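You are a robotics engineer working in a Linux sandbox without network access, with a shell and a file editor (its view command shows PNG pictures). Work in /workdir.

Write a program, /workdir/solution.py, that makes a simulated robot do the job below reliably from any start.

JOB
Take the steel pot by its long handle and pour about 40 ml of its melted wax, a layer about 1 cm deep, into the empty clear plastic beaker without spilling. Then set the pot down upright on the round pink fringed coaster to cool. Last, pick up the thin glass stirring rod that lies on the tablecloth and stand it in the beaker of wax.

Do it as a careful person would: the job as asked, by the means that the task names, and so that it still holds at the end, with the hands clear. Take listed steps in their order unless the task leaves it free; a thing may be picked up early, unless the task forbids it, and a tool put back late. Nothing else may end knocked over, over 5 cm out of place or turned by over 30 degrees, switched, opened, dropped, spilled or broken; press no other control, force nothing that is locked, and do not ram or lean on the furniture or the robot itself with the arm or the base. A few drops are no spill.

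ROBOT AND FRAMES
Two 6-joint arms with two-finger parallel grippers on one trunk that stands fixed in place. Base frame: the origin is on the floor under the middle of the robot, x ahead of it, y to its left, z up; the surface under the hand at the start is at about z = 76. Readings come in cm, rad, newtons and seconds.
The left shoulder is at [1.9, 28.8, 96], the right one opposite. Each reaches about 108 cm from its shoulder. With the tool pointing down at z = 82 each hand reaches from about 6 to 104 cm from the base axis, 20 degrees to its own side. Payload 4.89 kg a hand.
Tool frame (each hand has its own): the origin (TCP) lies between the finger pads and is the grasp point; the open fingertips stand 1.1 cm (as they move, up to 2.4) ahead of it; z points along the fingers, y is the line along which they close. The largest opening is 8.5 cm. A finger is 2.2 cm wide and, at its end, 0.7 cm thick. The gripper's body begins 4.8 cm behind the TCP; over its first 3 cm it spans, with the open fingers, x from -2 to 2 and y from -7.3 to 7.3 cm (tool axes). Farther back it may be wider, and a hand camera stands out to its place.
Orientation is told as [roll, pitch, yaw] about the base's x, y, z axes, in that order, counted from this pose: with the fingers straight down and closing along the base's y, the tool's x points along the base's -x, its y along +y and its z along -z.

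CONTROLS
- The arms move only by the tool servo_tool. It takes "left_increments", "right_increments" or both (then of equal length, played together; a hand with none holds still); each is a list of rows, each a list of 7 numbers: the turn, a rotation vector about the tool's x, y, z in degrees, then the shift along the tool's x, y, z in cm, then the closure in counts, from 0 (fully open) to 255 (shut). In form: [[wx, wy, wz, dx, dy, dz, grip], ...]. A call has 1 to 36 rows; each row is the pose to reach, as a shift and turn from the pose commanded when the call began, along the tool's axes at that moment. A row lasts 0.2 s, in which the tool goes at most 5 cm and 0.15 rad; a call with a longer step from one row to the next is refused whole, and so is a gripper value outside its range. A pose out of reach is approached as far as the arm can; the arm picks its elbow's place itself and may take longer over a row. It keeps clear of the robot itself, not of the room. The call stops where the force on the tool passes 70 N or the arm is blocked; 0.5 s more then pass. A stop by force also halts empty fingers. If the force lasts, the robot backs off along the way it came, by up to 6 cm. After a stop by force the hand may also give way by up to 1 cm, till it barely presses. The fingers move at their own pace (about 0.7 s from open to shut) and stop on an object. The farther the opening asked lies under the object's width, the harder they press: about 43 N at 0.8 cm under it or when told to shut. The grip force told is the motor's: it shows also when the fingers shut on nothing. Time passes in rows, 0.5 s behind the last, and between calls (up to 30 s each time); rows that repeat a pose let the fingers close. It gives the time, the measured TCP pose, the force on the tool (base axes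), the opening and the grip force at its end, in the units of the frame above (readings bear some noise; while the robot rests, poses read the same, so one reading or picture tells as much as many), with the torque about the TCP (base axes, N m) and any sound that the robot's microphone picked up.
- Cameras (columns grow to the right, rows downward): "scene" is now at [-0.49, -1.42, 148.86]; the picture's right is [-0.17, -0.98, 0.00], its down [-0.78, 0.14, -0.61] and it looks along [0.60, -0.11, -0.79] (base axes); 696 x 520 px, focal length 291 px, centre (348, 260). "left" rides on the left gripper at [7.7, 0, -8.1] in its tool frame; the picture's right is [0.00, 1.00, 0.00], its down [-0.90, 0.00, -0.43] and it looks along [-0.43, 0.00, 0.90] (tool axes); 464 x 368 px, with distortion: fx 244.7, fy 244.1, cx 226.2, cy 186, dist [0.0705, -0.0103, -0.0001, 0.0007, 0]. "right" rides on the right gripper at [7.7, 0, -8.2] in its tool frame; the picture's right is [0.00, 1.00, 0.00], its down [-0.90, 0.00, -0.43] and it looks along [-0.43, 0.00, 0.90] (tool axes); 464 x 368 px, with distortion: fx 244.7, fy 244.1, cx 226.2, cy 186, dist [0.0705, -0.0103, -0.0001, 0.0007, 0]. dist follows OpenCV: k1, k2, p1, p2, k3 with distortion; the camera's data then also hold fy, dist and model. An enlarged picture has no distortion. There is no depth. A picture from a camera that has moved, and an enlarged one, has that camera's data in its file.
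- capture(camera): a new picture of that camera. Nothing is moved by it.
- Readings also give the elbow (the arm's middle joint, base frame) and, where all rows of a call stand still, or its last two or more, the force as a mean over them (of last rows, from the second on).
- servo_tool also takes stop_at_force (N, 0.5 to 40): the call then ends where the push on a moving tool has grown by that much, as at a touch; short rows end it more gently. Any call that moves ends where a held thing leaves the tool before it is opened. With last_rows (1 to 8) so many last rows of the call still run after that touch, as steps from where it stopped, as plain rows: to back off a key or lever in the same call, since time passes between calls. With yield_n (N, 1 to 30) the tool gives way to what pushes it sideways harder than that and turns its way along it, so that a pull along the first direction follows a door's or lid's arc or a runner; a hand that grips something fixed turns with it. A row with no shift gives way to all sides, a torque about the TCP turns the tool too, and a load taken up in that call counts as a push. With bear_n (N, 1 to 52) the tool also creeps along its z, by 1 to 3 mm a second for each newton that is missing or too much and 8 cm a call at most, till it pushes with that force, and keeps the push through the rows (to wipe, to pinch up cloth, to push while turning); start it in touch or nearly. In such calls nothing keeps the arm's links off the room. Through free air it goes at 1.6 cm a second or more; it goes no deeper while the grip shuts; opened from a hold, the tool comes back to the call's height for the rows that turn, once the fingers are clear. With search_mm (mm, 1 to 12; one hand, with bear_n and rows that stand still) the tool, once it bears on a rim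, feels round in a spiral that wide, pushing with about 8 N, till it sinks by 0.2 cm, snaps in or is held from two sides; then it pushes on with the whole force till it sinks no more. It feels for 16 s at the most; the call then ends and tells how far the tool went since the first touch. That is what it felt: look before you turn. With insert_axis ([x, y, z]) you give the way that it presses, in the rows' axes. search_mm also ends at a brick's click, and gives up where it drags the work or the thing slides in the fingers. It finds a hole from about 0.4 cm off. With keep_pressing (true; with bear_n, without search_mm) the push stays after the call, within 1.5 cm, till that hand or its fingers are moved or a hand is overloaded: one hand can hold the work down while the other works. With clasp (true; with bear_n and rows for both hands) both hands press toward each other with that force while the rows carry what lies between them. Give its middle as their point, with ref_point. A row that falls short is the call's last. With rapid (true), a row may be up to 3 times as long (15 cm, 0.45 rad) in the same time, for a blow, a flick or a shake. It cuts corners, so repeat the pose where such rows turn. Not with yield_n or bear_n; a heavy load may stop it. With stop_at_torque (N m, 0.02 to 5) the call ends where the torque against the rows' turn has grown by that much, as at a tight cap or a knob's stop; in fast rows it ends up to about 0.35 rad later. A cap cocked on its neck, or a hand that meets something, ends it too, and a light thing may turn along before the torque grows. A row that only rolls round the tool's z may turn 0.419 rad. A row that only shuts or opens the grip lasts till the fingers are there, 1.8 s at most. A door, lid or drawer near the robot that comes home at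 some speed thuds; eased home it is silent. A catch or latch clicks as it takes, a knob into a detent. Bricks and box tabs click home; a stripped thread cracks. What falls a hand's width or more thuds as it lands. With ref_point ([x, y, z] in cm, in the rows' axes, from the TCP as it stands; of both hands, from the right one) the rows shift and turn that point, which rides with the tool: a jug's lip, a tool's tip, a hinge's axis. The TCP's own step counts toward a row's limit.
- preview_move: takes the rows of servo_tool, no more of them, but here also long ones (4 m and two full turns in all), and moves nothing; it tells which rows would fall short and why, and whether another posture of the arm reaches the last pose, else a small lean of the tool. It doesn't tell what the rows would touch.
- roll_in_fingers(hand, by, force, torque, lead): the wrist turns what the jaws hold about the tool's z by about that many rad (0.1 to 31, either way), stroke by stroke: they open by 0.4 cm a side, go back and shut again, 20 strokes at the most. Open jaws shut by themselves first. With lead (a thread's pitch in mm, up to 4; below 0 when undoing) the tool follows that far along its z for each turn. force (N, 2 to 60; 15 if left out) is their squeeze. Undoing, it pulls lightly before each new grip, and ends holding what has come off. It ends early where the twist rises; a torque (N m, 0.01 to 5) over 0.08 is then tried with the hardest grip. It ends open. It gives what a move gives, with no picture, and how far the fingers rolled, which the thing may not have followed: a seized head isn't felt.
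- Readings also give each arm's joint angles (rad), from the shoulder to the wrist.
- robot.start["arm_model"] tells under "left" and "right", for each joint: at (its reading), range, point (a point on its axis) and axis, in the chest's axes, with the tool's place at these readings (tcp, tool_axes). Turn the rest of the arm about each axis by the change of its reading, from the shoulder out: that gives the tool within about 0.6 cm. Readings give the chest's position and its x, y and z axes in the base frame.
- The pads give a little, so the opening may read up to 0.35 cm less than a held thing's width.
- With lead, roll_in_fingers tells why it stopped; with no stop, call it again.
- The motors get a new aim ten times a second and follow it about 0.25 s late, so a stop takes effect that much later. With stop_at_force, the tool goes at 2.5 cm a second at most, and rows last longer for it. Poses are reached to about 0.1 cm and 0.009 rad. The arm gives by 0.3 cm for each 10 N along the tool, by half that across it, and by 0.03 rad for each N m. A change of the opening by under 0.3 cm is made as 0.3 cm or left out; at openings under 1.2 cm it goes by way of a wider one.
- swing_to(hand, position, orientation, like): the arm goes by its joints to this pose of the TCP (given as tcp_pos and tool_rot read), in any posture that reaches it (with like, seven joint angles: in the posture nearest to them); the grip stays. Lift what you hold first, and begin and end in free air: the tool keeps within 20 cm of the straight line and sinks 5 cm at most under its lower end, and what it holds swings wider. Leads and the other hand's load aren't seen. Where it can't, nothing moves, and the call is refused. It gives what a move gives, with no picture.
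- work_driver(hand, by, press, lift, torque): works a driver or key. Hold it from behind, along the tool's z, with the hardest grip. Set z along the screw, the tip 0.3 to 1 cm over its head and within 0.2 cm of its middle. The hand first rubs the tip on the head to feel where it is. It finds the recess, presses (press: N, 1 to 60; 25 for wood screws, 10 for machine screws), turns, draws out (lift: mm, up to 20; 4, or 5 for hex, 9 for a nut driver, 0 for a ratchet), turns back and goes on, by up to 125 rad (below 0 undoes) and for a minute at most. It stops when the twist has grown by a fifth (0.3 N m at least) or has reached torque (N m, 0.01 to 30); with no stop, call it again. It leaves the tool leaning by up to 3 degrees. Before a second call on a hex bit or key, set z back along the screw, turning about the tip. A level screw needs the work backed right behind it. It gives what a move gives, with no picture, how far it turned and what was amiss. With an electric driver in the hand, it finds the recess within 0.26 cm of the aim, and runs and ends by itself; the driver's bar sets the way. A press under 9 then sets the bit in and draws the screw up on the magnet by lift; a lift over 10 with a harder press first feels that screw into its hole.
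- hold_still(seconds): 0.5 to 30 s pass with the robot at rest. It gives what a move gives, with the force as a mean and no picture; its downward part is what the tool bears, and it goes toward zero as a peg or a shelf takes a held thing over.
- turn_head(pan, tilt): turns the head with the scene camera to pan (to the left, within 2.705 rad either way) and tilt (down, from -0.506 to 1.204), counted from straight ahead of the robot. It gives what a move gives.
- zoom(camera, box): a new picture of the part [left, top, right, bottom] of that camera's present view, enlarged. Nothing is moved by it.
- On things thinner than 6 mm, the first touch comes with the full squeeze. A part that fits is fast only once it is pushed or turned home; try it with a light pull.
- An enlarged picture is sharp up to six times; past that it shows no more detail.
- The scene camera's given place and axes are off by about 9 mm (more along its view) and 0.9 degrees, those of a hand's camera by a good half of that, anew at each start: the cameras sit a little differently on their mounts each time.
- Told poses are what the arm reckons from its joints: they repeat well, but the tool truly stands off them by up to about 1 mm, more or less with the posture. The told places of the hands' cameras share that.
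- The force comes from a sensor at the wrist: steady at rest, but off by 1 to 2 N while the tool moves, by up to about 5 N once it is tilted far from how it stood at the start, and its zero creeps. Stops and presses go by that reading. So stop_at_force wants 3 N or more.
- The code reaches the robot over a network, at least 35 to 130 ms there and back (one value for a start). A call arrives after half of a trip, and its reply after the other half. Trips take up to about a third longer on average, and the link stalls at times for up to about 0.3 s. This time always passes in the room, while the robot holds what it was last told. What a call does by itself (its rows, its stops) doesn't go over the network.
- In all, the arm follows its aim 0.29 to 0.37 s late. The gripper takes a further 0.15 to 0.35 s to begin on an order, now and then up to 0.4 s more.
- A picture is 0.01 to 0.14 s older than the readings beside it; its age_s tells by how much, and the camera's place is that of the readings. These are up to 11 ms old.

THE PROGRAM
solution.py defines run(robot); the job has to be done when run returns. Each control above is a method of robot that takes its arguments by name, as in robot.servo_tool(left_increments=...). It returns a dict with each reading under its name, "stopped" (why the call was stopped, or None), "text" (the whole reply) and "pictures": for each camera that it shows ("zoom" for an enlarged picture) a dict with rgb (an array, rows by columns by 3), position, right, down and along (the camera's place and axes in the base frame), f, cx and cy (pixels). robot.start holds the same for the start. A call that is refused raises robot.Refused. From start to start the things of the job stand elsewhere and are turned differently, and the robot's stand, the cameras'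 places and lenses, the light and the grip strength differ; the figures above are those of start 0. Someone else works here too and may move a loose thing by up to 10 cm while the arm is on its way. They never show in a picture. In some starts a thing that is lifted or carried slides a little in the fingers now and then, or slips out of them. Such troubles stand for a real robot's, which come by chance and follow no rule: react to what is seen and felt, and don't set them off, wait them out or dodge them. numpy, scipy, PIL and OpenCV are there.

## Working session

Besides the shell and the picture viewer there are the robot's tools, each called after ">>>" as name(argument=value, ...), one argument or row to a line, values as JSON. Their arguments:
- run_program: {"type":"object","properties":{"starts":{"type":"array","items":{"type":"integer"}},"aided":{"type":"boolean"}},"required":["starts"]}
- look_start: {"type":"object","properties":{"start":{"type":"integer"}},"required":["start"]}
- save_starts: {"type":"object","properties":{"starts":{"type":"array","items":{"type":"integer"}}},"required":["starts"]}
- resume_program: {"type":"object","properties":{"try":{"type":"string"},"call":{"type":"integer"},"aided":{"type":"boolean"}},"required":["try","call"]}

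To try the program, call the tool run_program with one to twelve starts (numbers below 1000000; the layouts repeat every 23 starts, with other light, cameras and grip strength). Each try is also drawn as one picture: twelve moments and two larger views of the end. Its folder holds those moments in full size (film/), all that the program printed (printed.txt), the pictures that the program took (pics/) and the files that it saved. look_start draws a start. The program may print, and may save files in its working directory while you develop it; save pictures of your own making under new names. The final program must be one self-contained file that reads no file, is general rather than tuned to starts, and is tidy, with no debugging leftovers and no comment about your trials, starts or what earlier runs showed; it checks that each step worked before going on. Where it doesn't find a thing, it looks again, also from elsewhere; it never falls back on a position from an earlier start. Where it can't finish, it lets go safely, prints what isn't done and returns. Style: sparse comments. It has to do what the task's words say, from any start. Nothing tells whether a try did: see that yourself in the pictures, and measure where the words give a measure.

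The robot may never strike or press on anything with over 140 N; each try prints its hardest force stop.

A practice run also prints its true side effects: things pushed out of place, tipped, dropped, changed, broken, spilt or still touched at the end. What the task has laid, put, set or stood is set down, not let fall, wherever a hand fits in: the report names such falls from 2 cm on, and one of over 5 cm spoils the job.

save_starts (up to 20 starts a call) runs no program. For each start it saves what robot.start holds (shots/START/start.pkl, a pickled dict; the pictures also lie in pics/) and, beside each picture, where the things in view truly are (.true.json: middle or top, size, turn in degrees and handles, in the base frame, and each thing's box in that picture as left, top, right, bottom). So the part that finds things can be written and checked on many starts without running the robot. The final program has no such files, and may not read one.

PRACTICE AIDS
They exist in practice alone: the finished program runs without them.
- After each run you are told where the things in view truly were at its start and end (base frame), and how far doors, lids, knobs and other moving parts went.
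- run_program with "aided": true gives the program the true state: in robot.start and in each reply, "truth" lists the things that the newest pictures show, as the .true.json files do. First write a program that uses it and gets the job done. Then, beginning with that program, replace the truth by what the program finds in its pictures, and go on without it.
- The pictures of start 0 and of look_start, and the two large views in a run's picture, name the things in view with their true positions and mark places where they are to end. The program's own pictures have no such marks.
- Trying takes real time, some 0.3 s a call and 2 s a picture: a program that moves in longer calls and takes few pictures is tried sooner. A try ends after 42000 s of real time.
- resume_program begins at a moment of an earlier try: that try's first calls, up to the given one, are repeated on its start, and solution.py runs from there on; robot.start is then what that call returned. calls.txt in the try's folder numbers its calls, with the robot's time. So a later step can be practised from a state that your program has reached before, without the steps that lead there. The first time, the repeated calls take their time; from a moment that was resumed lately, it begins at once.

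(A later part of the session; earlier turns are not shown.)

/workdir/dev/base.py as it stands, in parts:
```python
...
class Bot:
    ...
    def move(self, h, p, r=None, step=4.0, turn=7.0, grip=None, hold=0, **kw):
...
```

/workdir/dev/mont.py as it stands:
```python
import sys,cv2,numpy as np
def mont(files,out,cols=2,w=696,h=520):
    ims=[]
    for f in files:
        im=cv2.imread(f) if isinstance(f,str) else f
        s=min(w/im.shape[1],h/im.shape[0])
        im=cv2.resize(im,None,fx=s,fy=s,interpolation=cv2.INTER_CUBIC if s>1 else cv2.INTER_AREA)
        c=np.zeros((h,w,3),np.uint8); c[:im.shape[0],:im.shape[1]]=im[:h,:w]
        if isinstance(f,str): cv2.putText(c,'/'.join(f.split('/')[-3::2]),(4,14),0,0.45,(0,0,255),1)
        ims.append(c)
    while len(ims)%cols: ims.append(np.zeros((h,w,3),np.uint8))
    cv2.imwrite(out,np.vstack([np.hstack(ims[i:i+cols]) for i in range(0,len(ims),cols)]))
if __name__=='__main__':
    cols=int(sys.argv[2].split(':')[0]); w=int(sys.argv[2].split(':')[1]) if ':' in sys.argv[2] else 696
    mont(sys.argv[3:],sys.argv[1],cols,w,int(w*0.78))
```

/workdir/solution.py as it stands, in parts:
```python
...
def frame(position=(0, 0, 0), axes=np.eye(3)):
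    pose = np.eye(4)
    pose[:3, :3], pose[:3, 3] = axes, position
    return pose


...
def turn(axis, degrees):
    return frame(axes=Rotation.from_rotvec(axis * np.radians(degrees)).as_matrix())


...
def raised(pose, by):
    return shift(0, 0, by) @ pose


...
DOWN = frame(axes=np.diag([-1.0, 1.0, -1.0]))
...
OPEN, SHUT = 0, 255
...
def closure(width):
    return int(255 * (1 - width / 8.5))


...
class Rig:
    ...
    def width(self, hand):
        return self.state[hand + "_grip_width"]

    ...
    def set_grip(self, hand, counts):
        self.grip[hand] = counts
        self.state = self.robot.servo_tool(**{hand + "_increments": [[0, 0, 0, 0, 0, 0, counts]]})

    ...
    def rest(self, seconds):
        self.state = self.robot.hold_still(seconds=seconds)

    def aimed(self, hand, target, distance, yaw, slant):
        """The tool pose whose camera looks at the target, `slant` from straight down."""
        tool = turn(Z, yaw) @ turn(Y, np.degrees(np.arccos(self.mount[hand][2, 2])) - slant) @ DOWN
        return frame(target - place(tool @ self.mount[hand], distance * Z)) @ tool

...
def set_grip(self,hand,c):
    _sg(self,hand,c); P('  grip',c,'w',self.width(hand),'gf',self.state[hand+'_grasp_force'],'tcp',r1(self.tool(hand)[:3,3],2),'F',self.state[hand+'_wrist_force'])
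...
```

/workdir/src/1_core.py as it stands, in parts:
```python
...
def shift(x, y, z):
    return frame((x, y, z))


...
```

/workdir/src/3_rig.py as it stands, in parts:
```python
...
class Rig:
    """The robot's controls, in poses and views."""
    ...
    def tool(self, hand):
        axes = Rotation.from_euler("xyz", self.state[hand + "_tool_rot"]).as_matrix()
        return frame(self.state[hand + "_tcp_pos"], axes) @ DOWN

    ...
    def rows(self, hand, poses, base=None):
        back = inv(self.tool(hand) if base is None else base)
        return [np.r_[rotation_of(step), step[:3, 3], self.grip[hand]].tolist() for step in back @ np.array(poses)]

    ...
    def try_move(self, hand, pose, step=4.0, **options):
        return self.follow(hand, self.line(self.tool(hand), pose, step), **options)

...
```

```bash
cd /workdir; awk '$2>147 && $2<163' runs/017_start11/calls.txt | tr '\n' ';'; cat src/1_core.py src/3_rig.py > /tmp/base.py; cat > /tmp/x.py <<'E'
def run(robot):
    robot.start['pictures']={c:robot.capture(camera=c)['pictures'][c] for c in ('left','right','scene')}
    rig=Rig(robot); rig.grip['right']=120
    print(rig.tool('right').round(2), rig.state['right_joint angles'], rig.state['right_elbow'])
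    t=rig.tool('right')
    for d in ((0,-5,0),(-3.6,-4,0),(2,-5,0),(5,-5,0),(0,-5,1),(0,-5,3),(0,0,15)):
        r=robot.preview_move(right_increments=rig.rows('right',[shift(*d)@t])); print(d,r['text'][:400].replace('\n',' '))
    r=robot.preview_move(right_increments=rig.rows('right',[shift(0,-d,0)@t for d in (1,2,3,4,5)])); print(r['text'][:600].replace('\n',' '))
    for k in range(5):
        rig.try_move('right',shift(0,-1,0)@rig.tool('right'),1); print(rig.tool('right')[:3,3].round(2),rig.state['right_joint angles'], rig.state['right_elbow'], rig.state['text'].split('\n')[0][:200], rig.state['text'].split('\n')[-1][:300])
E
cat /tmp/base.py /tmp/x.py > solution.py
```

```text
122 148.3 s servo_tool;123 148.4 s zoom;124 148.6 s zoom;125 149.0 s zoom;126 149.2 s zoom;127 149.4 s preview_move;128 151.7 s servo_tool;129 151.8 s zoom;130 151.9 s zoom;131 152.4 s zoom;132 152.5 s zoom;133 152.7 s preview_move;134 154.6 s servo_tool;135 156.3 s servo_tool;136 159.7 s servo_tool;137 161.4 s servo_tool;138 162.3 s servo_tool;
```

>>> resume_program(
  try="017_start11",
  call=136,
)

```text
start 11: the program ran to its end; ended at 167 s after 16 calls; force stops 0; side effects: none; picture: runs/018_start11/film.png
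truly, at the start (base frame, cm): melting pot middle [78.2, 17.4, 86.4], turned -109.0 degrees; plastic beaker middle [76.8, -0.5, 81.6], turned -132.0 degrees; fringed coaster middle [37.7, 1.8, 76.2], turned -6.0 degrees; glass stirring rod middle [43.0, -18.0, 76.2], turned -90.0 degrees; wax beaker top [76.8, -0.5, 77.5], turned -132.0 degrees; paper tissue middle [67.4, -15.2, 76.5], its own corners [[68.8, -10.4, 76.2], [68.4, -10.4, 76.2], [68.4, -10.4, 76.3], [68.8, -10.5, 76.4]], 28% lying open; paper tissue middle [68.1, -16.4, 76.7], its own corners [[68.5, -11.4, 76.6], [68.1, -11.4, 76.6], [68.1, -11.4, 76.7], [68.5, -11.5, 76.7]], 29% lying open; power strip switch middle [61.9, 31.2, 79.0], turned to 12.0 degrees (shut -12.0, open 12.0); paper tissue middle [67.3, -13.7, 76.2], its own corners [[69.5, -9.2, 76.0], [69.1, -9.1, 76.1], [69.0, -9.1, 76.1], [69.4, -9.3, 76.2]], 29% lying open; empty tealight tin middle [77.5, 35.6, 86.8], turned -93.0 degrees; empty tealight tin middle [74.9, 42.8, 87.0], turned -107.0 degrees; empty tealight tin middle [76.3, 35.2, 84.7], turned -74.0 degrees; empty tealight tin middle [75.0, 39.6, 85.5], turned -90.0 degrees; empty tealight tin middle [80.1, 34.5, 87.2], turned -80.0 degrees; empty tealight tin middle [75.3, 37.2, 84.0], turned -91.0 degrees; hot plate plug middle [70.0, 31.3, 79.0], turned -90.0 degrees
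truly, at the end (base frame, cm): melting pot middle [33.2, 2.6, 79.6], turned -102.0 degrees; plastic beaker middle [76.8, -0.5, 81.6], turned -132.0 degrees; fringed coaster middle [37.7, 1.8, 76.2], turned -6.0 degrees; glass stirring rod middle [43.0, -18.0, 76.2], turned -90.0 degrees; wax beaker top [76.8, -0.5, 77.5], turned -132.0 degrees; power strip switch middle [61.9, 31.2, 79.0], turned to 12.0 degrees (shut -12.0, open 12.0); power strip middle [66.3, 31.3, 77.4], turned -90.0 degrees; hot plate cord middle [63.8, 25.7, 74.9]; hot plate plug middle [70.0, 31.3, 79.0], turned -90.0 degrees; empty tealight tin middle [74.9, 42.8, 87.0], turned -107.0 degrees; empty tealight tin middle [77.5, 35.6, 86.8], turned -93.0 degrees; paper tissue middle [67.3, -13.7, 76.2], its own corners [[69.5, -9.2, 76.0], [69.1, -9.1, 76.1], [69.0, -9.1, 76.1], [69.4, -9.3, 76.2]], 29% lying open; paper tissue middle [67.4, -15.2, 76.5], its own corners [[68.8, -10.4, 76.2], [68.4, -10.4, 76.2], [68.4, -10.4, 76.3], [68.8, -10.5, 76.4]], 28% lying open
truly, parts that move: power strip switch turns from -12 (shut) to 12 (open) degrees: 12 at the start, 12 to 12 on the way, 12 at the end; heat dial turns from 0 (shut) to 180 (open) degrees: 0 at the start, 0 to 0 on the way, 0 at the end
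[[-7.300e-01  1.900e-01  6.500e-01  2.611e+01]
 [ 6.800e-01  1.200e-01  7.200e-01  3.830e+00]
 [ 6.000e-02  9.700e-01 -2.200e-01  8.314e+01]
 [ 0.000e+00  0.000e+00  0.000e+00  1.000e+00]] [0.932, 0.377, 0.0, 2.459, 1.047, -1.663, -1.489] [14.82, -28.99, 135.5]
(0, -5, 0) every row is in reach
(-3.6, -4, 0) right hand would fall short: row 1 (row 1: the arm would meet the robot's body; short by 1.9 cm and 0.0 rad; no clear posture reaches the last pose from here; it does with the tool turned by [-0.192, 0.175, 0.017] rad about the base axes)
(2, -5, 0) every row is in reach
(5, -5, 0) every row is in reach
(0, -5, 1) every row is in reach
(0, -5, 3) every row is in reach
(0, 0, 15) every row is in reach
every row is in reach
[26.02  2.78 83.11] [0.909, 0.365, 0.0, 2.491, 1.065, -1.641, -1.494] [14.79, -29.59, 135.7] time_s: 162.1 head pan, tilt: [-0.049, 0.848]
[26.07  1.83 83.13] [0.881, 0.353, 0.0, 2.519, 1.082, -1.613, -1.501] [14.8, -30.2, 135.89] time_s: 163.2 head pan, tilt: [-0.049, 0.848]
[26.01  0.84 83.11] [0.855, 0.34, 0.0, 2.548, 1.1, -1.588, -1.506] [14.81, -30.8, 136.09] time_s: 164.3 head pan, tilt: [-0.049, 0.848]
[26.11 -0.23 83.13] [0.82, 0.326, 0.0, 2.58, 1.117, -1.553, -1.513] [14.79, -31.52, 136.2] time_s: 165.4 head pan, tilt: [-0.049, 0.848]
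[26.05 -1.16 83.13] [0.787, 0.316, 0.0, 2.609, 1.134, -1.522, -1.52] [14.8, -32.11, 136.41] time_s: 166.5 head pan, tilt: [-0.049, 0.848]
```

```bash
cd /workdir; ls runs | tail -4; cat > /tmp/x.py <<'E'
def run(robot):
    robot.start['pictures']={c:robot.capture(camera=c)['pictures'][c] for c in ('left','right','scene')}
    rig=Rig(robot); rig.grip['right']=closure(2.2)
    def rod():
        return [(t['centre'],t['yaw'],t['tilt']) for t in robot.capture(camera='right').get('truth',[]) if 'rod' in t['name']]
    t0=rig.tool('right'); print(t0[:3,3],rod(),rig.state['right_wrist_force'])
    for k,up in enumerate((0,0.1,0,-0.05,0.1,0.15,0,0.2)):
        c=rod()[0][0]
        t=frame([t0[0,3]+c[0]-48,t0[1,3]+c[1]+18,t0[2,3]],t0[:3,:3])
        rig.move('right',t,1)
        rig.try_move('right',raised(t,-1.3),0.1,stop_at_force=3); z=rig.tool('right')[2,3]; f=rig.state['right_wrist_force']
        if up: rig.move('right',raised(rig.tool('right'),up),0.5)
        z1=rig.tool('right')[2,3]
        rig.set_grip('right',SHUT); s=rig.state
        print('up',up,'stop',z,f,'before',z1,'after',s['right_tcp_pos'],'w',s['right_grip_width'],'gf',s['right_grasp_force'],s['right_wrist_force'])
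        t=rig.tool('right'); rig.try_move('right',raised(t,1.5),0.5); print('    lifted',rig.width('right'),rod(),rig.tool('right')[2,3])
        rig.try_move('right',raised(t,0.1),0.5); rig.set_grip('right',closure(2.2)); rig.move('right',raised(t,1),1)
    rig.move('right',raised(rig.tool('right'),5),2); rig.set_grip('right',SHUT)
    for x in (34,33.5,33,32.5,32,31.5,31,30.5,30):
        x+=5
        rig.move('right',shift(x,-28,80)@DOWN,3)
        ok=rig.try_move('right',shift(x,-28,77)@DOWN,0.3,stop_at_force=3); print('probe',x,ok,rig.state['right_tcp_pos'],rig.state['right_wrist_force'])
        rig.move('right',shift(x,-28,80)@DOWN,3)
        if ok: break
    rig.move('right',shift(45,-28,100)@DOWN,3)
    for yaw,sl in ((150,35),(110,35)):
        rig.try_move('right',rig.aimed('right',np.array([38,-25,76]),34,yaw,sl)); robot.capture(camera='right'); print(rig.state['right_joint angles'])
E
cat /tmp/base.py /tmp/x.py > solution.py
```

```text
017_start7
017_start8
017_start9
018_start11
```

>>> resume_program(
  try="017_start8",
  call=159,
  aided=true,
)

```text
start 8: the program ran to its end; ended at 325 s after 109 calls; force stops 1, the hardest at 87 N; side effects: none; picture: runs/019_start8/film.png
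truly, at the start (base frame, cm): melting pot middle [83.2, 17.4, 86.4], turned -109.0 degrees; plastic beaker middle [81.8, -0.5, 81.6], turned -132.0 degrees; fringed coaster middle [64.8, 1.1, 76.2], turned -31.0 degrees; glass stirring rod middle [48.0, -18.0, 76.2], turned -90.0 degrees; wax beaker top [81.8, -0.5, 77.5], turned -132.0 degrees; power strip switch middle [66.9, 31.2, 79.0], turned to 12.0 degrees (shut -12.0, open 12.0); hot plate plug middle [75.0, 31.3, 79.0], turned -90.0 degrees; empty tealight tin middle [82.5, 35.6, 86.8], turned -93.0 degrees; power strip middle [71.3, 31.3, 77.4], turned -90.0 degrees; empty tealight tin middle [81.3, 35.2, 84.7], turned -74.0 degrees; hot plate cord middle [68.8, 25.7, 74.9]; empty tealight tin middle [85.1, 34.5, 87.2], turned -80.0 degrees; paper tissue middle [72.4, -15.2, 76.5], its own corners [[73.8, -10.4, 76.2], [73.4, -10.4, 76.2], [73.4, -10.4, 76.3], [73.8, -10.5, 76.4]], 28% lying open; paper tissue middle [73.1, -16.4, 76.7], its own corners [[73.5, -11.4, 76.6], [73.1, -11.4, 76.6], [73.1, -11.4, 76.7], [73.5, -11.5, 76.7]], 29% lying open; paper tissue middle [72.3, -13.7, 76.2], its own corners [[74.5, -9.2, 76.0], [74.1, -9.1, 76.1], [74.0, -9.1, 76.1], [74.4, -9.3, 76.2]], 29% lying open; empty tealight tin middle [79.9, 42.8, 87.0], turned -107.0 degrees
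truly, at the end (base frame, cm): melting pot middle [61.3, 4.2, 79.6], turned -131.0 degrees; plastic beaker middle [81.8, -0.5, 81.6], turned -132.0 degrees; fringed coaster middle [64.8, 1.1, 76.2], turned -31.0 degrees; glass stirring rod middle [48.1, -17.7, 76.2], turned -91.0 degrees; wax beaker top [81.8, -0.5, 77.5], turned -132.0 degrees; paper tissue middle [73.1, -16.4, 76.7], its own corners [[73.5, -11.4, 76.6], [73.1, -11.4, 76.6], [73.1, -11.4, 76.7], [73.5, -11.5, 76.7]], 29% lying open; paper tissue middle [72.4, -15.2, 76.5], its own corners [[73.8, -10.4, 76.2], [73.4, -10.4, 76.2], [73.4, -10.4, 76.3], [73.8, -10.5, 76.4]], 28% lying open; power strip switch middle [66.9, 31.2, 79.0], turned to 12.0 degrees (shut -12.0, open 12.0); empty tealight tin middle [79.9, 42.8, 87.0], turned -107.0 degrees; paper tissue middle [72.3, -13.7, 76.2], its own corners [[74.5, -9.2, 76.0], [74.1, -9.1, 76.1], [74.0, -9.1, 76.1], [74.4, -9.3, 76.2]], 29% lying open; empty tealight tin middle [80.0, 39.6, 85.5], turned -90.0 degrees
truly, parts that move: power strip switch turns from -12 (shut) to 12 (open) degrees: 12 at the start, 12 to 12 on the way, 12 at the end; heat dial turns from 0 (shut) to 180 (open) degrees: 0 at the start, 0 to 0 on the way, 0 at the end
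[ 52.95 -18.03  78.96] [([48.0, -18.0, 76.2], -90.0, 90)] [-0.2, 0.1, 0.0]
up 0 stop 78.4 [-0.1, -0.3, 0.3] before 78.4 after [52.92, -18.04, 78.42] w 0.49 gf 24.9 [0.0, -0.7, 0.8]
    lifted 0.49 [([48.0, -18.0, 77.7], -90.0, 90)] 79.87
up 0.1 stop 78.4 [-0.1, -0.3, 0.4] before 78.5 after [52.94, -17.93, 78.5] w 0.49 gf 25.5 [-0.4, -0.3, -0.2]
    lifted 0.43 [([48.0, -17.9, 77.7], -91.0, 90)] 79.97
up 0 stop 78.4 [-0.4, -0.5, 0.1] before 78.4 after [52.96, -18.0, 78.42] w 0.49 gf 25.0 [-0.9, -0.5, 1.0]
    lifted 0.43 [([48.0, -17.9, 77.7], -91.0, 90)] 79.88
up -0.05 stop 78.4 [-0.6, -0.5, 0.7] before 78.4 after [53.04, -17.93, 78.41] w 0.49 gf 25.1 [-1.7, -0.3, 4.5]
    lifted 0.43 [([48.0, -17.9, 77.6], -91.0, 90)] 79.8
up 0.1 stop 78.4 [-0.5, -0.4, 0.3] before 78.49 after [52.99, -17.9, 78.49] w 0.49 gf 25.0 [-0.7, -0.8, 0.0]
    lifted 0.43 [([48.0, -17.9, 77.7], -91.0, 90)] 80.0
up 0.15 stop 78.39 [-1.5, -0.3, 2.1] before 78.53 after [53.08, -17.77, 78.54] w 0.43 gf 24.8 [-0.4, -0.4, 0.7]
    lifted 0.43 [([48.0, -17.7, 77.7], -91.0, 90)] 79.99
up 0 stop 78.38 [-0.3, -0.4, 0.8] before 78.38 after [53.02, -17.77, 78.4] w 0.49 gf 25.4 [-0.9, -0.6, 1.1]
    lifted 0.43 [([48.0, -17.7, 77.7], -90.0, 90)] 79.9
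up 0.2 stop 78.4 [-0.2, -0.8, 0.8] before 78.59 after [53.03, -17.73, 78.59] w 0.36 gf 23.6 [-0.3, -0.5, 0.4]
    lifted 0.36 [([48.1, -17.7, 77.7], -91.0, 90)] 80.09
probe 39 False [39.04, -28.04, 78.38] [-0.2, -0.4, 0.0]
probe 38.5 False [38.5, -28.05, 78.39] [-0.4, -0.3, 1.2]
probe 38 False [38.03, -28.03, 78.39] [-0.3, -0.3, -0.1]
probe 37.5 False [37.48, -28.05, 78.37] [0.0, -0.5, 0.6]
probe 37 False [36.92, -28.05, 78.61] [-1.1, 0.1, 2.3]
probe 36.5 False [36.53, -28.0, 78.38] [0.1, -0.5, 0.2]
probe 36 True [35.98, -28.03, 76.95] [0.2, -0.3, 0.2]
[-0.082, -0.049, 0.0, 2.039, 1.84, 1.501, -2.707]
[-0.283, -0.274, 0.0, 2.236, 1.861, 1.431, -2.208]
```

```bash
cd /workdir; tail -32 runs/019_start8/calls.txt | tr '\n' ';'; ls runs/019_start8/pics | tail -6; P=runs/019_start8; python3 dev/mont.py view/a.png 3:600 $(ls $P/pics/*right.png | tail -2) $(ls $P/film/* | tail -4)
```

```text
237 273.1 s capture;238 274.7 s servo_tool;239 275.9 s servo_tool;240 277.1 s servo_tool;241 278.5 s servo_tool;242 279.9 s servo_tool;243 282.2 s servo_tool;244 284.7 s servo_tool;245 285.6 s servo_tool;246 286.5 s servo_tool;247 288.9 s servo_tool;248 289.8 s servo_tool;249 290.7 s servo_tool;250 293.2 s servo_tool;251 294.1 s servo_tool;252 295.0 s servo_tool;253 297.5 s servo_tool;254 298.5 s servo_tool;255 299.4 s servo_tool;256 301.9 s servo_tool;257 303.3 s servo_tool;258 304.2 s servo_tool;259 306.8 s servo_tool;260 307.7 s servo_tool;261 308.6 s servo_tool;262 312.1 s servo_tool;263 313.2 s servo_tool;264 315.9 s servo_tool;265 322.2 s servo_tool;266 322.3 s capture;267 324.6 s servo_tool;268 324.7 s capture;267_right.json
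267_right.png
299_right.json
299_right.png
302_right.json
302_right.png
```

View /workdir/view/a.png

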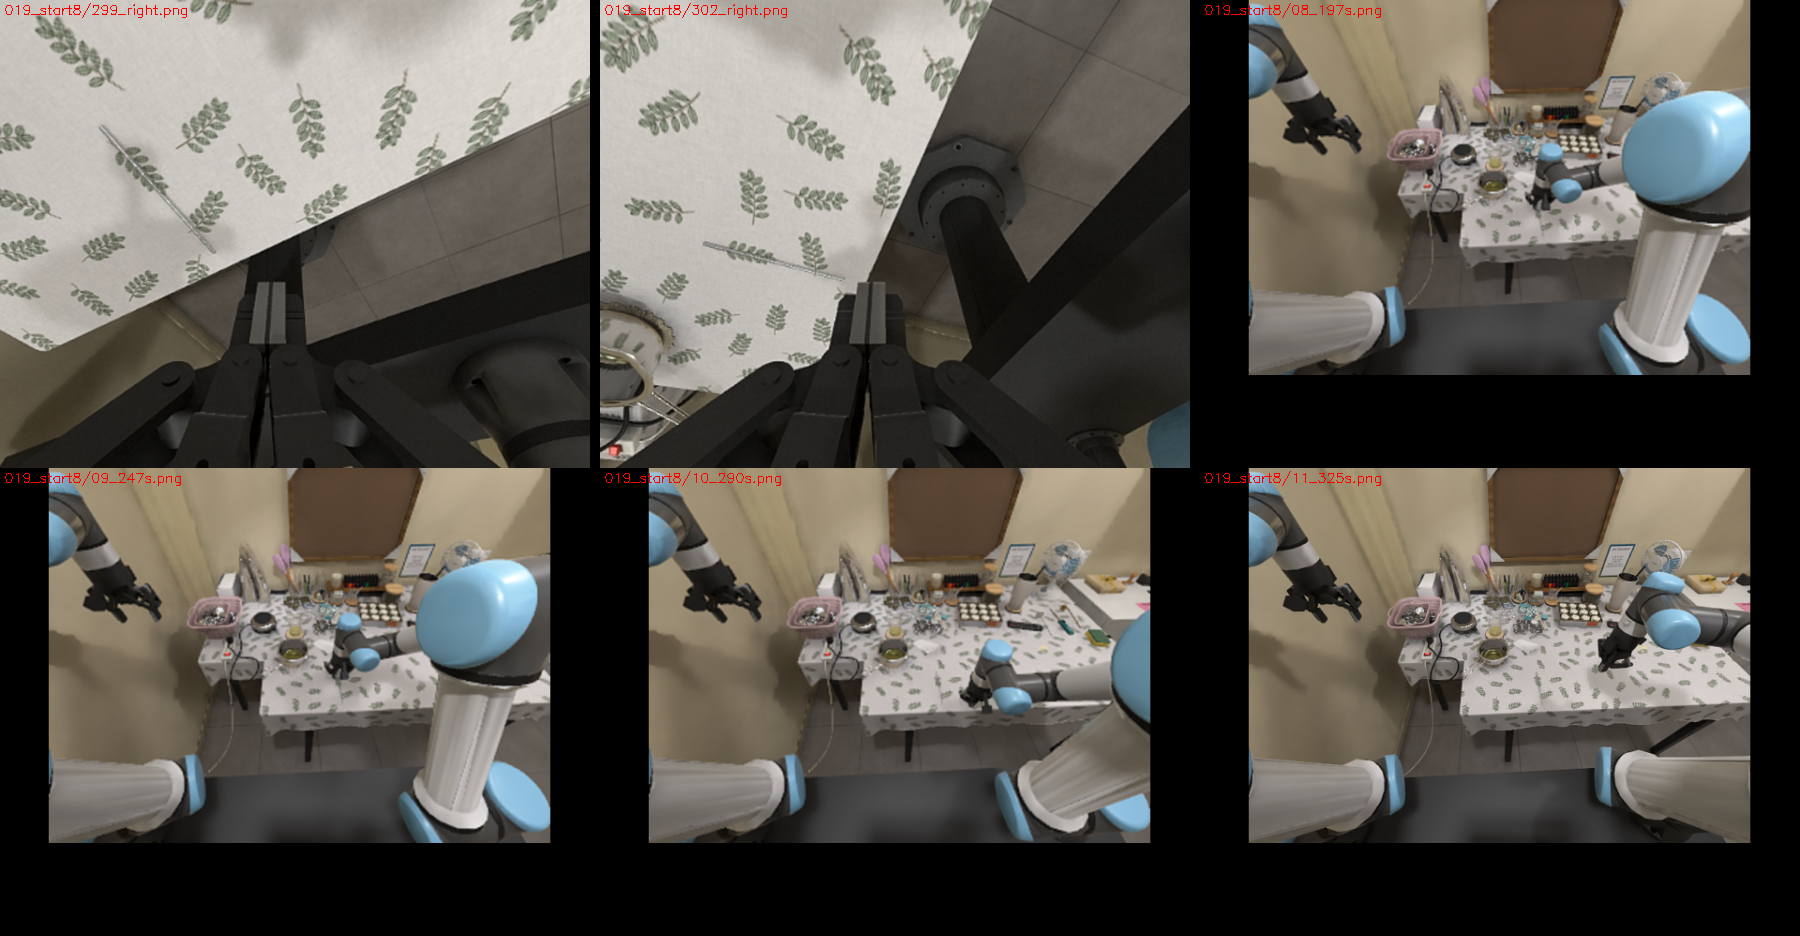

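```bash
cd /workdir; tail -1 runs/017_start9/calls.txt; cat > /tmp/x.py <<'E'
def run(robot):
    robot.start['pictures']={c:robot.capture(camera=c)['pictures'][c] for c in ('left','right','scene')}
    rig=Rig(robot); rig.grip['right']=closure(3)
    g=shift(76.8,-5.5-3.3,85.2)@DOWN
    rig.move('right',raised(g,15)); rig.move('right',g,1); rig.set_grip('right',SHUT); print(rig.width('right'))
    rig.move('right',raised(g,14),1.5)
    rig.move('right',shift(60,-32,105)@DOWN,2)
    for a in (40,80,115,125):
        print(rig.try_move('right',shift(60,-32,105)@turn(Y,a)@DOWN,2))
    rig.rest(15)
E
cat /tmp/base.py /tmp/x.py > solution.py
```

```text
214 247.2 s servo_tool
```

>>> resume_program(
  try="017_start9",
  call=214,
)

```text
start 9: the program ran to its end; ended at 292 s after 13 calls; force stops 1, the hardest at 113 N; side effects: wax beaker tipped; spilled 15 ml or g; wax beaker was pushed out of place; wax beaker is still touched; something was spilt; picture: runs/020_start9/film.png
truly, at the start (base frame, cm): melting pot middle [78.2, 12.4, 86.4], turned -109.0 degrees; plastic beaker middle [76.8, -5.5, 81.6], turned -132.0 degrees; fringed coaster middle [57.3, -1.4, 76.2], turned 87.0 degrees; glass stirring rod middle [43.0, -23.0, 76.2], turned -90.0 degrees; wax beaker top [76.8, -5.5, 77.5], turned -132.0 degrees; power strip switch middle [61.9, 26.2, 79.0], turned to 12.0 degrees (shut -12.0, open 12.0); empty tealight tin middle [77.5, 30.6, 86.8], turned -93.0 degrees; hot plate plug middle [70.0, 26.3, 79.0], turned -90.0 degrees; empty tealight tin middle [76.3, 30.2, 84.7], turned -74.0 degrees; empty tealight tin middle [80.1, 29.5, 87.2], turned -80.0 degrees; power strip middle [66.3, 26.3, 77.4], turned -90.0 degrees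; empty tealight tin middle [75.0, 34.6, 85.5], turned -90.0 degrees; empty tealight tin middle [74.9, 37.8, 87.0], turned -107.0 degrees; hot plate cord middle [63.8, 20.7, 74.9]; empty tealight tin middle [82.9, 31.5, 87.8], turned -76.0 degrees; empty tealight tin middle [78.6, 35.2, 86.0], turned 172.0 degrees
truly, at the end (base frame, cm): melting pot middle [53.0, -0.7, 79.6], turned -101.0 degrees; plastic beaker middle [59.9, -29.4, 99.7], turned -109.0 degrees; fringed coaster middle [57.3, -1.4, 76.2], turned 87.0 degrees; glass stirring rod middle [43.0, -23.0, 76.2], turned -90.0 degrees; paper tissue middle [68.1, -21.4, 76.7], its own corners [[68.5, -16.4, 76.6], [68.1, -16.4, 76.6], [68.1, -16.4, 76.7], [68.5, -16.5, 76.7]], 29% lying open; paper tissue middle [67.4, -20.2, 76.5], its own corners [[68.8, -15.4, 76.2], [68.4, -15.4, 76.2], [68.4, -15.4, 76.3], [68.8, -15.5, 76.4]], 28% lying open; paper tissue middle [67.3, -18.7, 76.2], its own corners [[69.5, -14.2, 76.0], [69.1, -14.1, 76.1], [69.0, -14.1, 76.1], [69.4, -14.3, 76.2]], 29% lying open; wicked tealight tin middle [76.7, -28.1, 77.0], turned 4.0 degrees; wicked tealight tin middle [80.6, -28.1, 77.0], turned 17.0 degrees; wicked tealight tin middle [79.8, -24.3, 77.1], turned -157.0 degrees; wicked tealight tin middle [79.4, -20.3, 77.0], turned -57.0 degrees; wicked tealight tin middle [77.5, -16.8, 77.0], turned 126.0 degrees; wick holder stick middle [84.7, -30.6, 77.3], turned -164.0 degrees; white tealight middle [84.3, -26.8, 76.7], turned -63.0 degrees; wicked tealight tin middle [83.5, -23.0, 77.1], turned -70.0 degrees; wicked tealight tin middle [81.4, -16.8, 77.0], turned 172.0 degrees
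truly, parts that move: power strip switch turns from -12 (shut) to 12 (open) degrees: 12 at the start, 12 to 12 on the way, 12 at the end; heat dial turns from 0 (shut) to 180 (open) degrees: 0 at the start, 0 to 0 on the way, 0 at the end
0.7
True
True
False
False
```

```bash
cd /workdir && ls && wc -l src/* && cat src/1_core.py
```

```text
dev
pics
runs
shots
solution.py
src
src_old1
start0
view
  256 src/1_core.py
  249 src/2_see.py
  134 src/3_rig.py
  547 src/4_job.py
 1186 total
"""Pour 40 ml of wax into the beaker, set the pot on the coaster, stand the glass rod in the beaker.

The right hand does the work; the left hand's camera and the head's camera watch it.
Lengths are in cm, angles in degrees, poses are 4 x 4 matrices in the base frame.
"""
import copy

import cv2
import numpy as np
from numpy.linalg import inv, norm
from scipy.optimize import least_squares, minimize
from scipy.spatial.transform import Rotation

X, Y, Z = np.eye(3)


class Unfinished(Exception):
    pass


class Slipped(Unfinished):
    pass


def unit(v):
    return v / (norm(v, axis=-1, keepdims=True) + 1e-12)


def frame(position=(0, 0, 0), axes=np.eye(3)):
    pose = np.eye(4)
    pose[:3, :3], pose[:3, 3] = axes, position
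    return pose


def shift(x, y, z):
    return frame((x, y, z))


def turn(axis, degrees):
    return frame(axes=Rotation.from_rotvec(axis * np.radians(degrees)).as_matrix())


def offset(v):
    return frame(v[3:], Rotation.from_rotvec(v[:3], degrees=True).as_matrix())


def rotation_of(pose):
    return Rotation.from_matrix(pose[:3, :3]).as_rotvec(degrees=True)


def place(pose, points):
    return points @ pose[:3, :3].T + pose[:3, 3]


def heading(v):
    return np.degrees(np.arctan2(v[1], v[0]))


def tilt_of(pose):
    return np.degrees(np.arccos(np.clip(pose[2, 2], -1, 1)))


def raised(pose, by):
    return shift(0, 0, by) @ pose


def at_height(pose, z):
    return raised(pose, z - pose[2, 3])


def gap(points, others):
    """The least distance, seen from above, between two sets of points."""
    return norm(np.reshape(points, (-1, 1, 3))[..., :2] - np.reshape(others, (-1, 3))[:, :2], axis=-1).min()


def circle(radius, z, count):
    a = np.linspace(0, 2 * np.pi, count, endpoint=False)
    return np.c_[radius * np.cos(a), radius * np.sin(a), np.full(count, float(z))]


def grid(box, z, step):
    x, y = np.meshgrid(np.arange(box[0], box[1], step), np.arange(box[2], box[3], step), indexing="ij")
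    return np.stack([x, y, np.full_like(x, z)], -1)


def box_around(point, reach):
    return point[0] - reach, point[0] + reach, point[1] - reach, point[1] + reach


def blur(image, sigma):
    return cv2.GaussianBlur(image, (0, 0), sigma)


DOWN = frame(axes=np.diag([-1.0, 1.0, -1.0]))
LEVEL = frame(axes=np.array([Y, Z, X]).T)
WORK_AREA = (26, 102, -46, 38)
OPEN, SHUT = 0, 255
FINGERTIP = 2.4

# The pot's frame: origin under the bowl's middle, x from the handle to the bowl.
POT_HANDLE = shift(-12.4, 0, 5.76) @ turn(Y, 3.8)
POT_LIP = np.array([0, 6.3, 6.3])
POT_FOOT = 4.5
PLATE_HEIGHT, SLICE_HEIGHT = 7.2, 1.1
BEAKER_HEIGHT, BEAKER_FLOOR, BEAKER_INNER, BEAKER_OUTER = 9.1, 0.4, 3.25, 3.7
COASTER_HEIGHT = 0.4
ROD_LENGTH, ROD_RADIUS = 16.0, 0.25
WAX_DEPTH = 40 / (np.pi * BEAKER_INNER ** 2)


def closure(width):
    return int(255 * (1 - width / 8.5))


# ---------------------------------------------------------------- cameras

class View:
    """A picture and its camera. `fix` corrects the camera's seat on its mount."""

    def __init__(self, picture, camera, fix, hidden=()):
        self.camera, self.rgb = camera, np.ascontiguousarray(picture["rgb"])
        u, _, vt = np.linalg.svd(np.array([picture["right"], picture["down"], picture["along"]], float).T)
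        self.told = frame(picture["position"], u @ vt)
        self.focal = np.array([picture["f"], picture.get("fy", picture["f"])], float)
        self.centre = np.array([picture["cx"], picture["cy"]], float) - 0.5
        self.lens = np.array(picture.get("dist", np.zeros(5)), float)
        self.size = np.array(self.rgb.shape[1::-1])
        self.hidden, self.cache = list(hidden), {}
        self.correct(fix)

    def correct(self, fix):
        pose = self.told @ offset(fix)
        self.position, self.axes = pose[:3, 3], pose[:3, :3]

    def distort(self, n):
        k1, k2, p1, p2 = self.lens[:4]
        x, y = n[..., 0], n[..., 1]
        r2 = np.minimum(x * x + y * y, 3.0)
        s = 1 + k1 * r2 + k2 * r2 * r2
        return np.stack([x * s + 2 * p1 * x * y + p2 * (r2 + 2 * x * x),
                         y * s + 2 * p2 * x * y + p1 * (r2 + 2 * y * y)], -1)

    def project(self, points):
        q = (points - self.position) @ self.axes
        n = q[..., :2] / np.maximum(q[..., 2:], 0.05)
        return (self.distort(n) if self.lens.any() else n) * self.focal + self.centre

    def on_plane(self, pixels, z):
        seen = (pixels - self.centre) / self.focal
        n = seen.copy()
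        for _ in range(6):
            n += seen - self.distort(n)
        rays = np.concatenate([n, np.ones_like(n[..., :1])], -1) @ self.axes.T
        return self.position + rays * (z - self.position[2]) / rays[..., 2:]

    def at(self, image, pixels):
        maps = np.clip(pixels, -99, 9999).astype(np.float32).reshape(-1, pixels.shape[-2], 2)
        values = cv2.remap(image, maps, None, cv2.INTER_LINEAR)
        return values.reshape(pixels.shape[:-1] + image.shape[2:])

    def sample(self, image, points):
        return self.at(image, self.project(points))

    def log(self):
        return np.log(self.rgb.astype(np.float32) + 20)

    def without(self, blocks):
        view = copy.copy(self)
        view.hidden, view.cache = self.hidden + blocks, {}
        return view

    def free(self):
        """1 where neither a hand nor the pot hides the view."""
        mask = np.ones(self.rgb.shape[:2], np.float32)
        for points in self.hidden:
            if ((points - self.position) @ self.axes[:, 2]).min() > 0.5:
                hull = cv2.convexHull(np.clip(self.project(points), -20000, 20000).astype(np.int32))
                cv2.fillConvexPoly(mask, hull, 0)
        return mask

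    def edges(self, sigma):
        """The edges' doubled direction, at a strength that saturates, and the free mask."""
        if sigma not in self.cache:
            smooth = blur(self.log(), sigma)
            gx, gy = (cv2.Sobel(smooth, -1, i, 1 - i) * sigma / 8 for i in (1, 0))
            a, b, power = (blur(g.mean(2), 0.5 * sigma) for g in (gx * gx - gy * gy, 2 * gx * gy, gx * gx + gy * gy))
            strength, free = np.sqrt(power + 1e-9), self.free()
            weight = free / (strength * (strength + 0.005))
            self.cache[sigma] = np.dstack([a * weight, b * weight, free]).astype(np.float32)
        return self.cache[sigma]


def hand_blocks(width):
    """Corner points of blocks that cover the fingers at this opening, the wrist and the camera, in the tool frame."""
    def block(half, corners):
        return np.array([(x, y, z) for x in (-half, half) for y, z in corners])
    gap, tip = width / 2, 2.45 - 1.2 * (width / 8.5) ** 3
    pad = block(1.25, [(gap - 0.15, tip), (gap + 0.9, tip), (gap + 2.2, tip - 4.2), (gap - 0.15, tip - 4.2)])
    link = block(2.0, [(gap + 0.3, tip - 4), (gap + 2.7, tip - 4), (max(6.3, gap + 3.1), -6), (1, -6)])
    wrist = np.r_[circle(4.2, -7, 12), circle(4.2, -29, 12)]
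    camera = np.r_[circle(2.4, -7, 8), circle(2.4, -12, 8)] + 8 * X
    return [points * [1, side, 1] for points in (pad, link) for side in (1, -1)] + [wrist, camera]


def cloth_matches(a, b, points, step, reach):
    """Pixels of the two views that show the same patches of the tablecloth."""
    flat, usable = [], []
    for view in (a, b):
        grey = view.sample(view.log().mean(2) * view.free(), points)
        usable.append(cv2.erode((grey > np.log(70)).astype(np.uint8), np.ones((5, 5))))
        flat.append(blur(grey, 0.8) - blur(grey, 4))
    half, span = int(2.4 / step), int(reach / step)
    both, pairs = half + span, []
    for i in range(both, points.shape[0] - both, 2 * half):
        for j in range(both, points.shape[1] - both, 2 * half):
            patch = np.s_[i - half:i + half + 1, j - half:j + half + 1]
            if usable[0][patch].mean() < 0.97 or usable[1][patch].mean() < 0.9 or flat[0][patch].std() < 0.02:
                continue
            m = cv2.matchTemplate(flat[1][i - both:i + both + 1, j - both:j + both + 1], flat[0][patch],
                                  cv2.TM_CCOEFF_NORMED)
            u, v = np.unravel_index(m.argmax(), m.shape)
            if m[u, v] > 0.75 and 0 < min(u, v) and max(u, v) < 2 * span:
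                du, dv = ((c[2] - c[0]) / (4 * c[1] - 2 * c[0] - 2 * c[2] + 1e-9)
                          for c in (m[u - 1:u + 2, v], m[u, v - 1:v + 2]))
                pairs.append([points[i, j], points[i, j] + step * np.array([u + du - span, v + dv - span, 0])])
    pairs = np.reshape(pairs, (-1, 2, 3))
    return a.project(pairs[:, 0]), b.project(pairs[:, 1])


def calibrate(views, box, table):
    """The mount corrections and the table's height that make all views of the cloth agree."""
    cameras = sorted({view.camera for view in views})
    x = np.r_[np.zeros(6 * len(cameras)), table]

    def fixes(x):
        return dict(zip(cameras, x[:-1].reshape(-1, 6)))

    def gaps(x):
        for view in views:
            view.correct(fixes(x)[view.camera])
        return np.concatenate([(b.project(a.on_plane(pa, x[-1])) - pb).ravel() * 250 / b.focal[0]
                               for a, b, pa, pb in links])

    for step, reach, scales in ((0.25, 5.0, (5, 1)), (0.15, 0.9, (0.3,))):
        points = grid(box, x[-1], step)
        links = [(a, b, *cloth_matches(a, b, points, step, reach)) for i, a in enumerate(views) for b in views[i + 1:]
                 if b.camera != "scene" or a.camera != "scene"]
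        links = [link for link in links if len(link[2]) >= 4]
        if {view.camera for link in links for view in link[:2]} != set(cameras):
            return None
        for scale in scales:
            x = least_squares(lambda x: np.r_[gaps(x), 0.3 * x[:-1]], x, loss="cauchy", f_scale=scale, max_nfev=25).x
        error = np.median(np.abs(gaps(x)))
    return (fixes(x), x[-1]) if error < 0.5 else None
```

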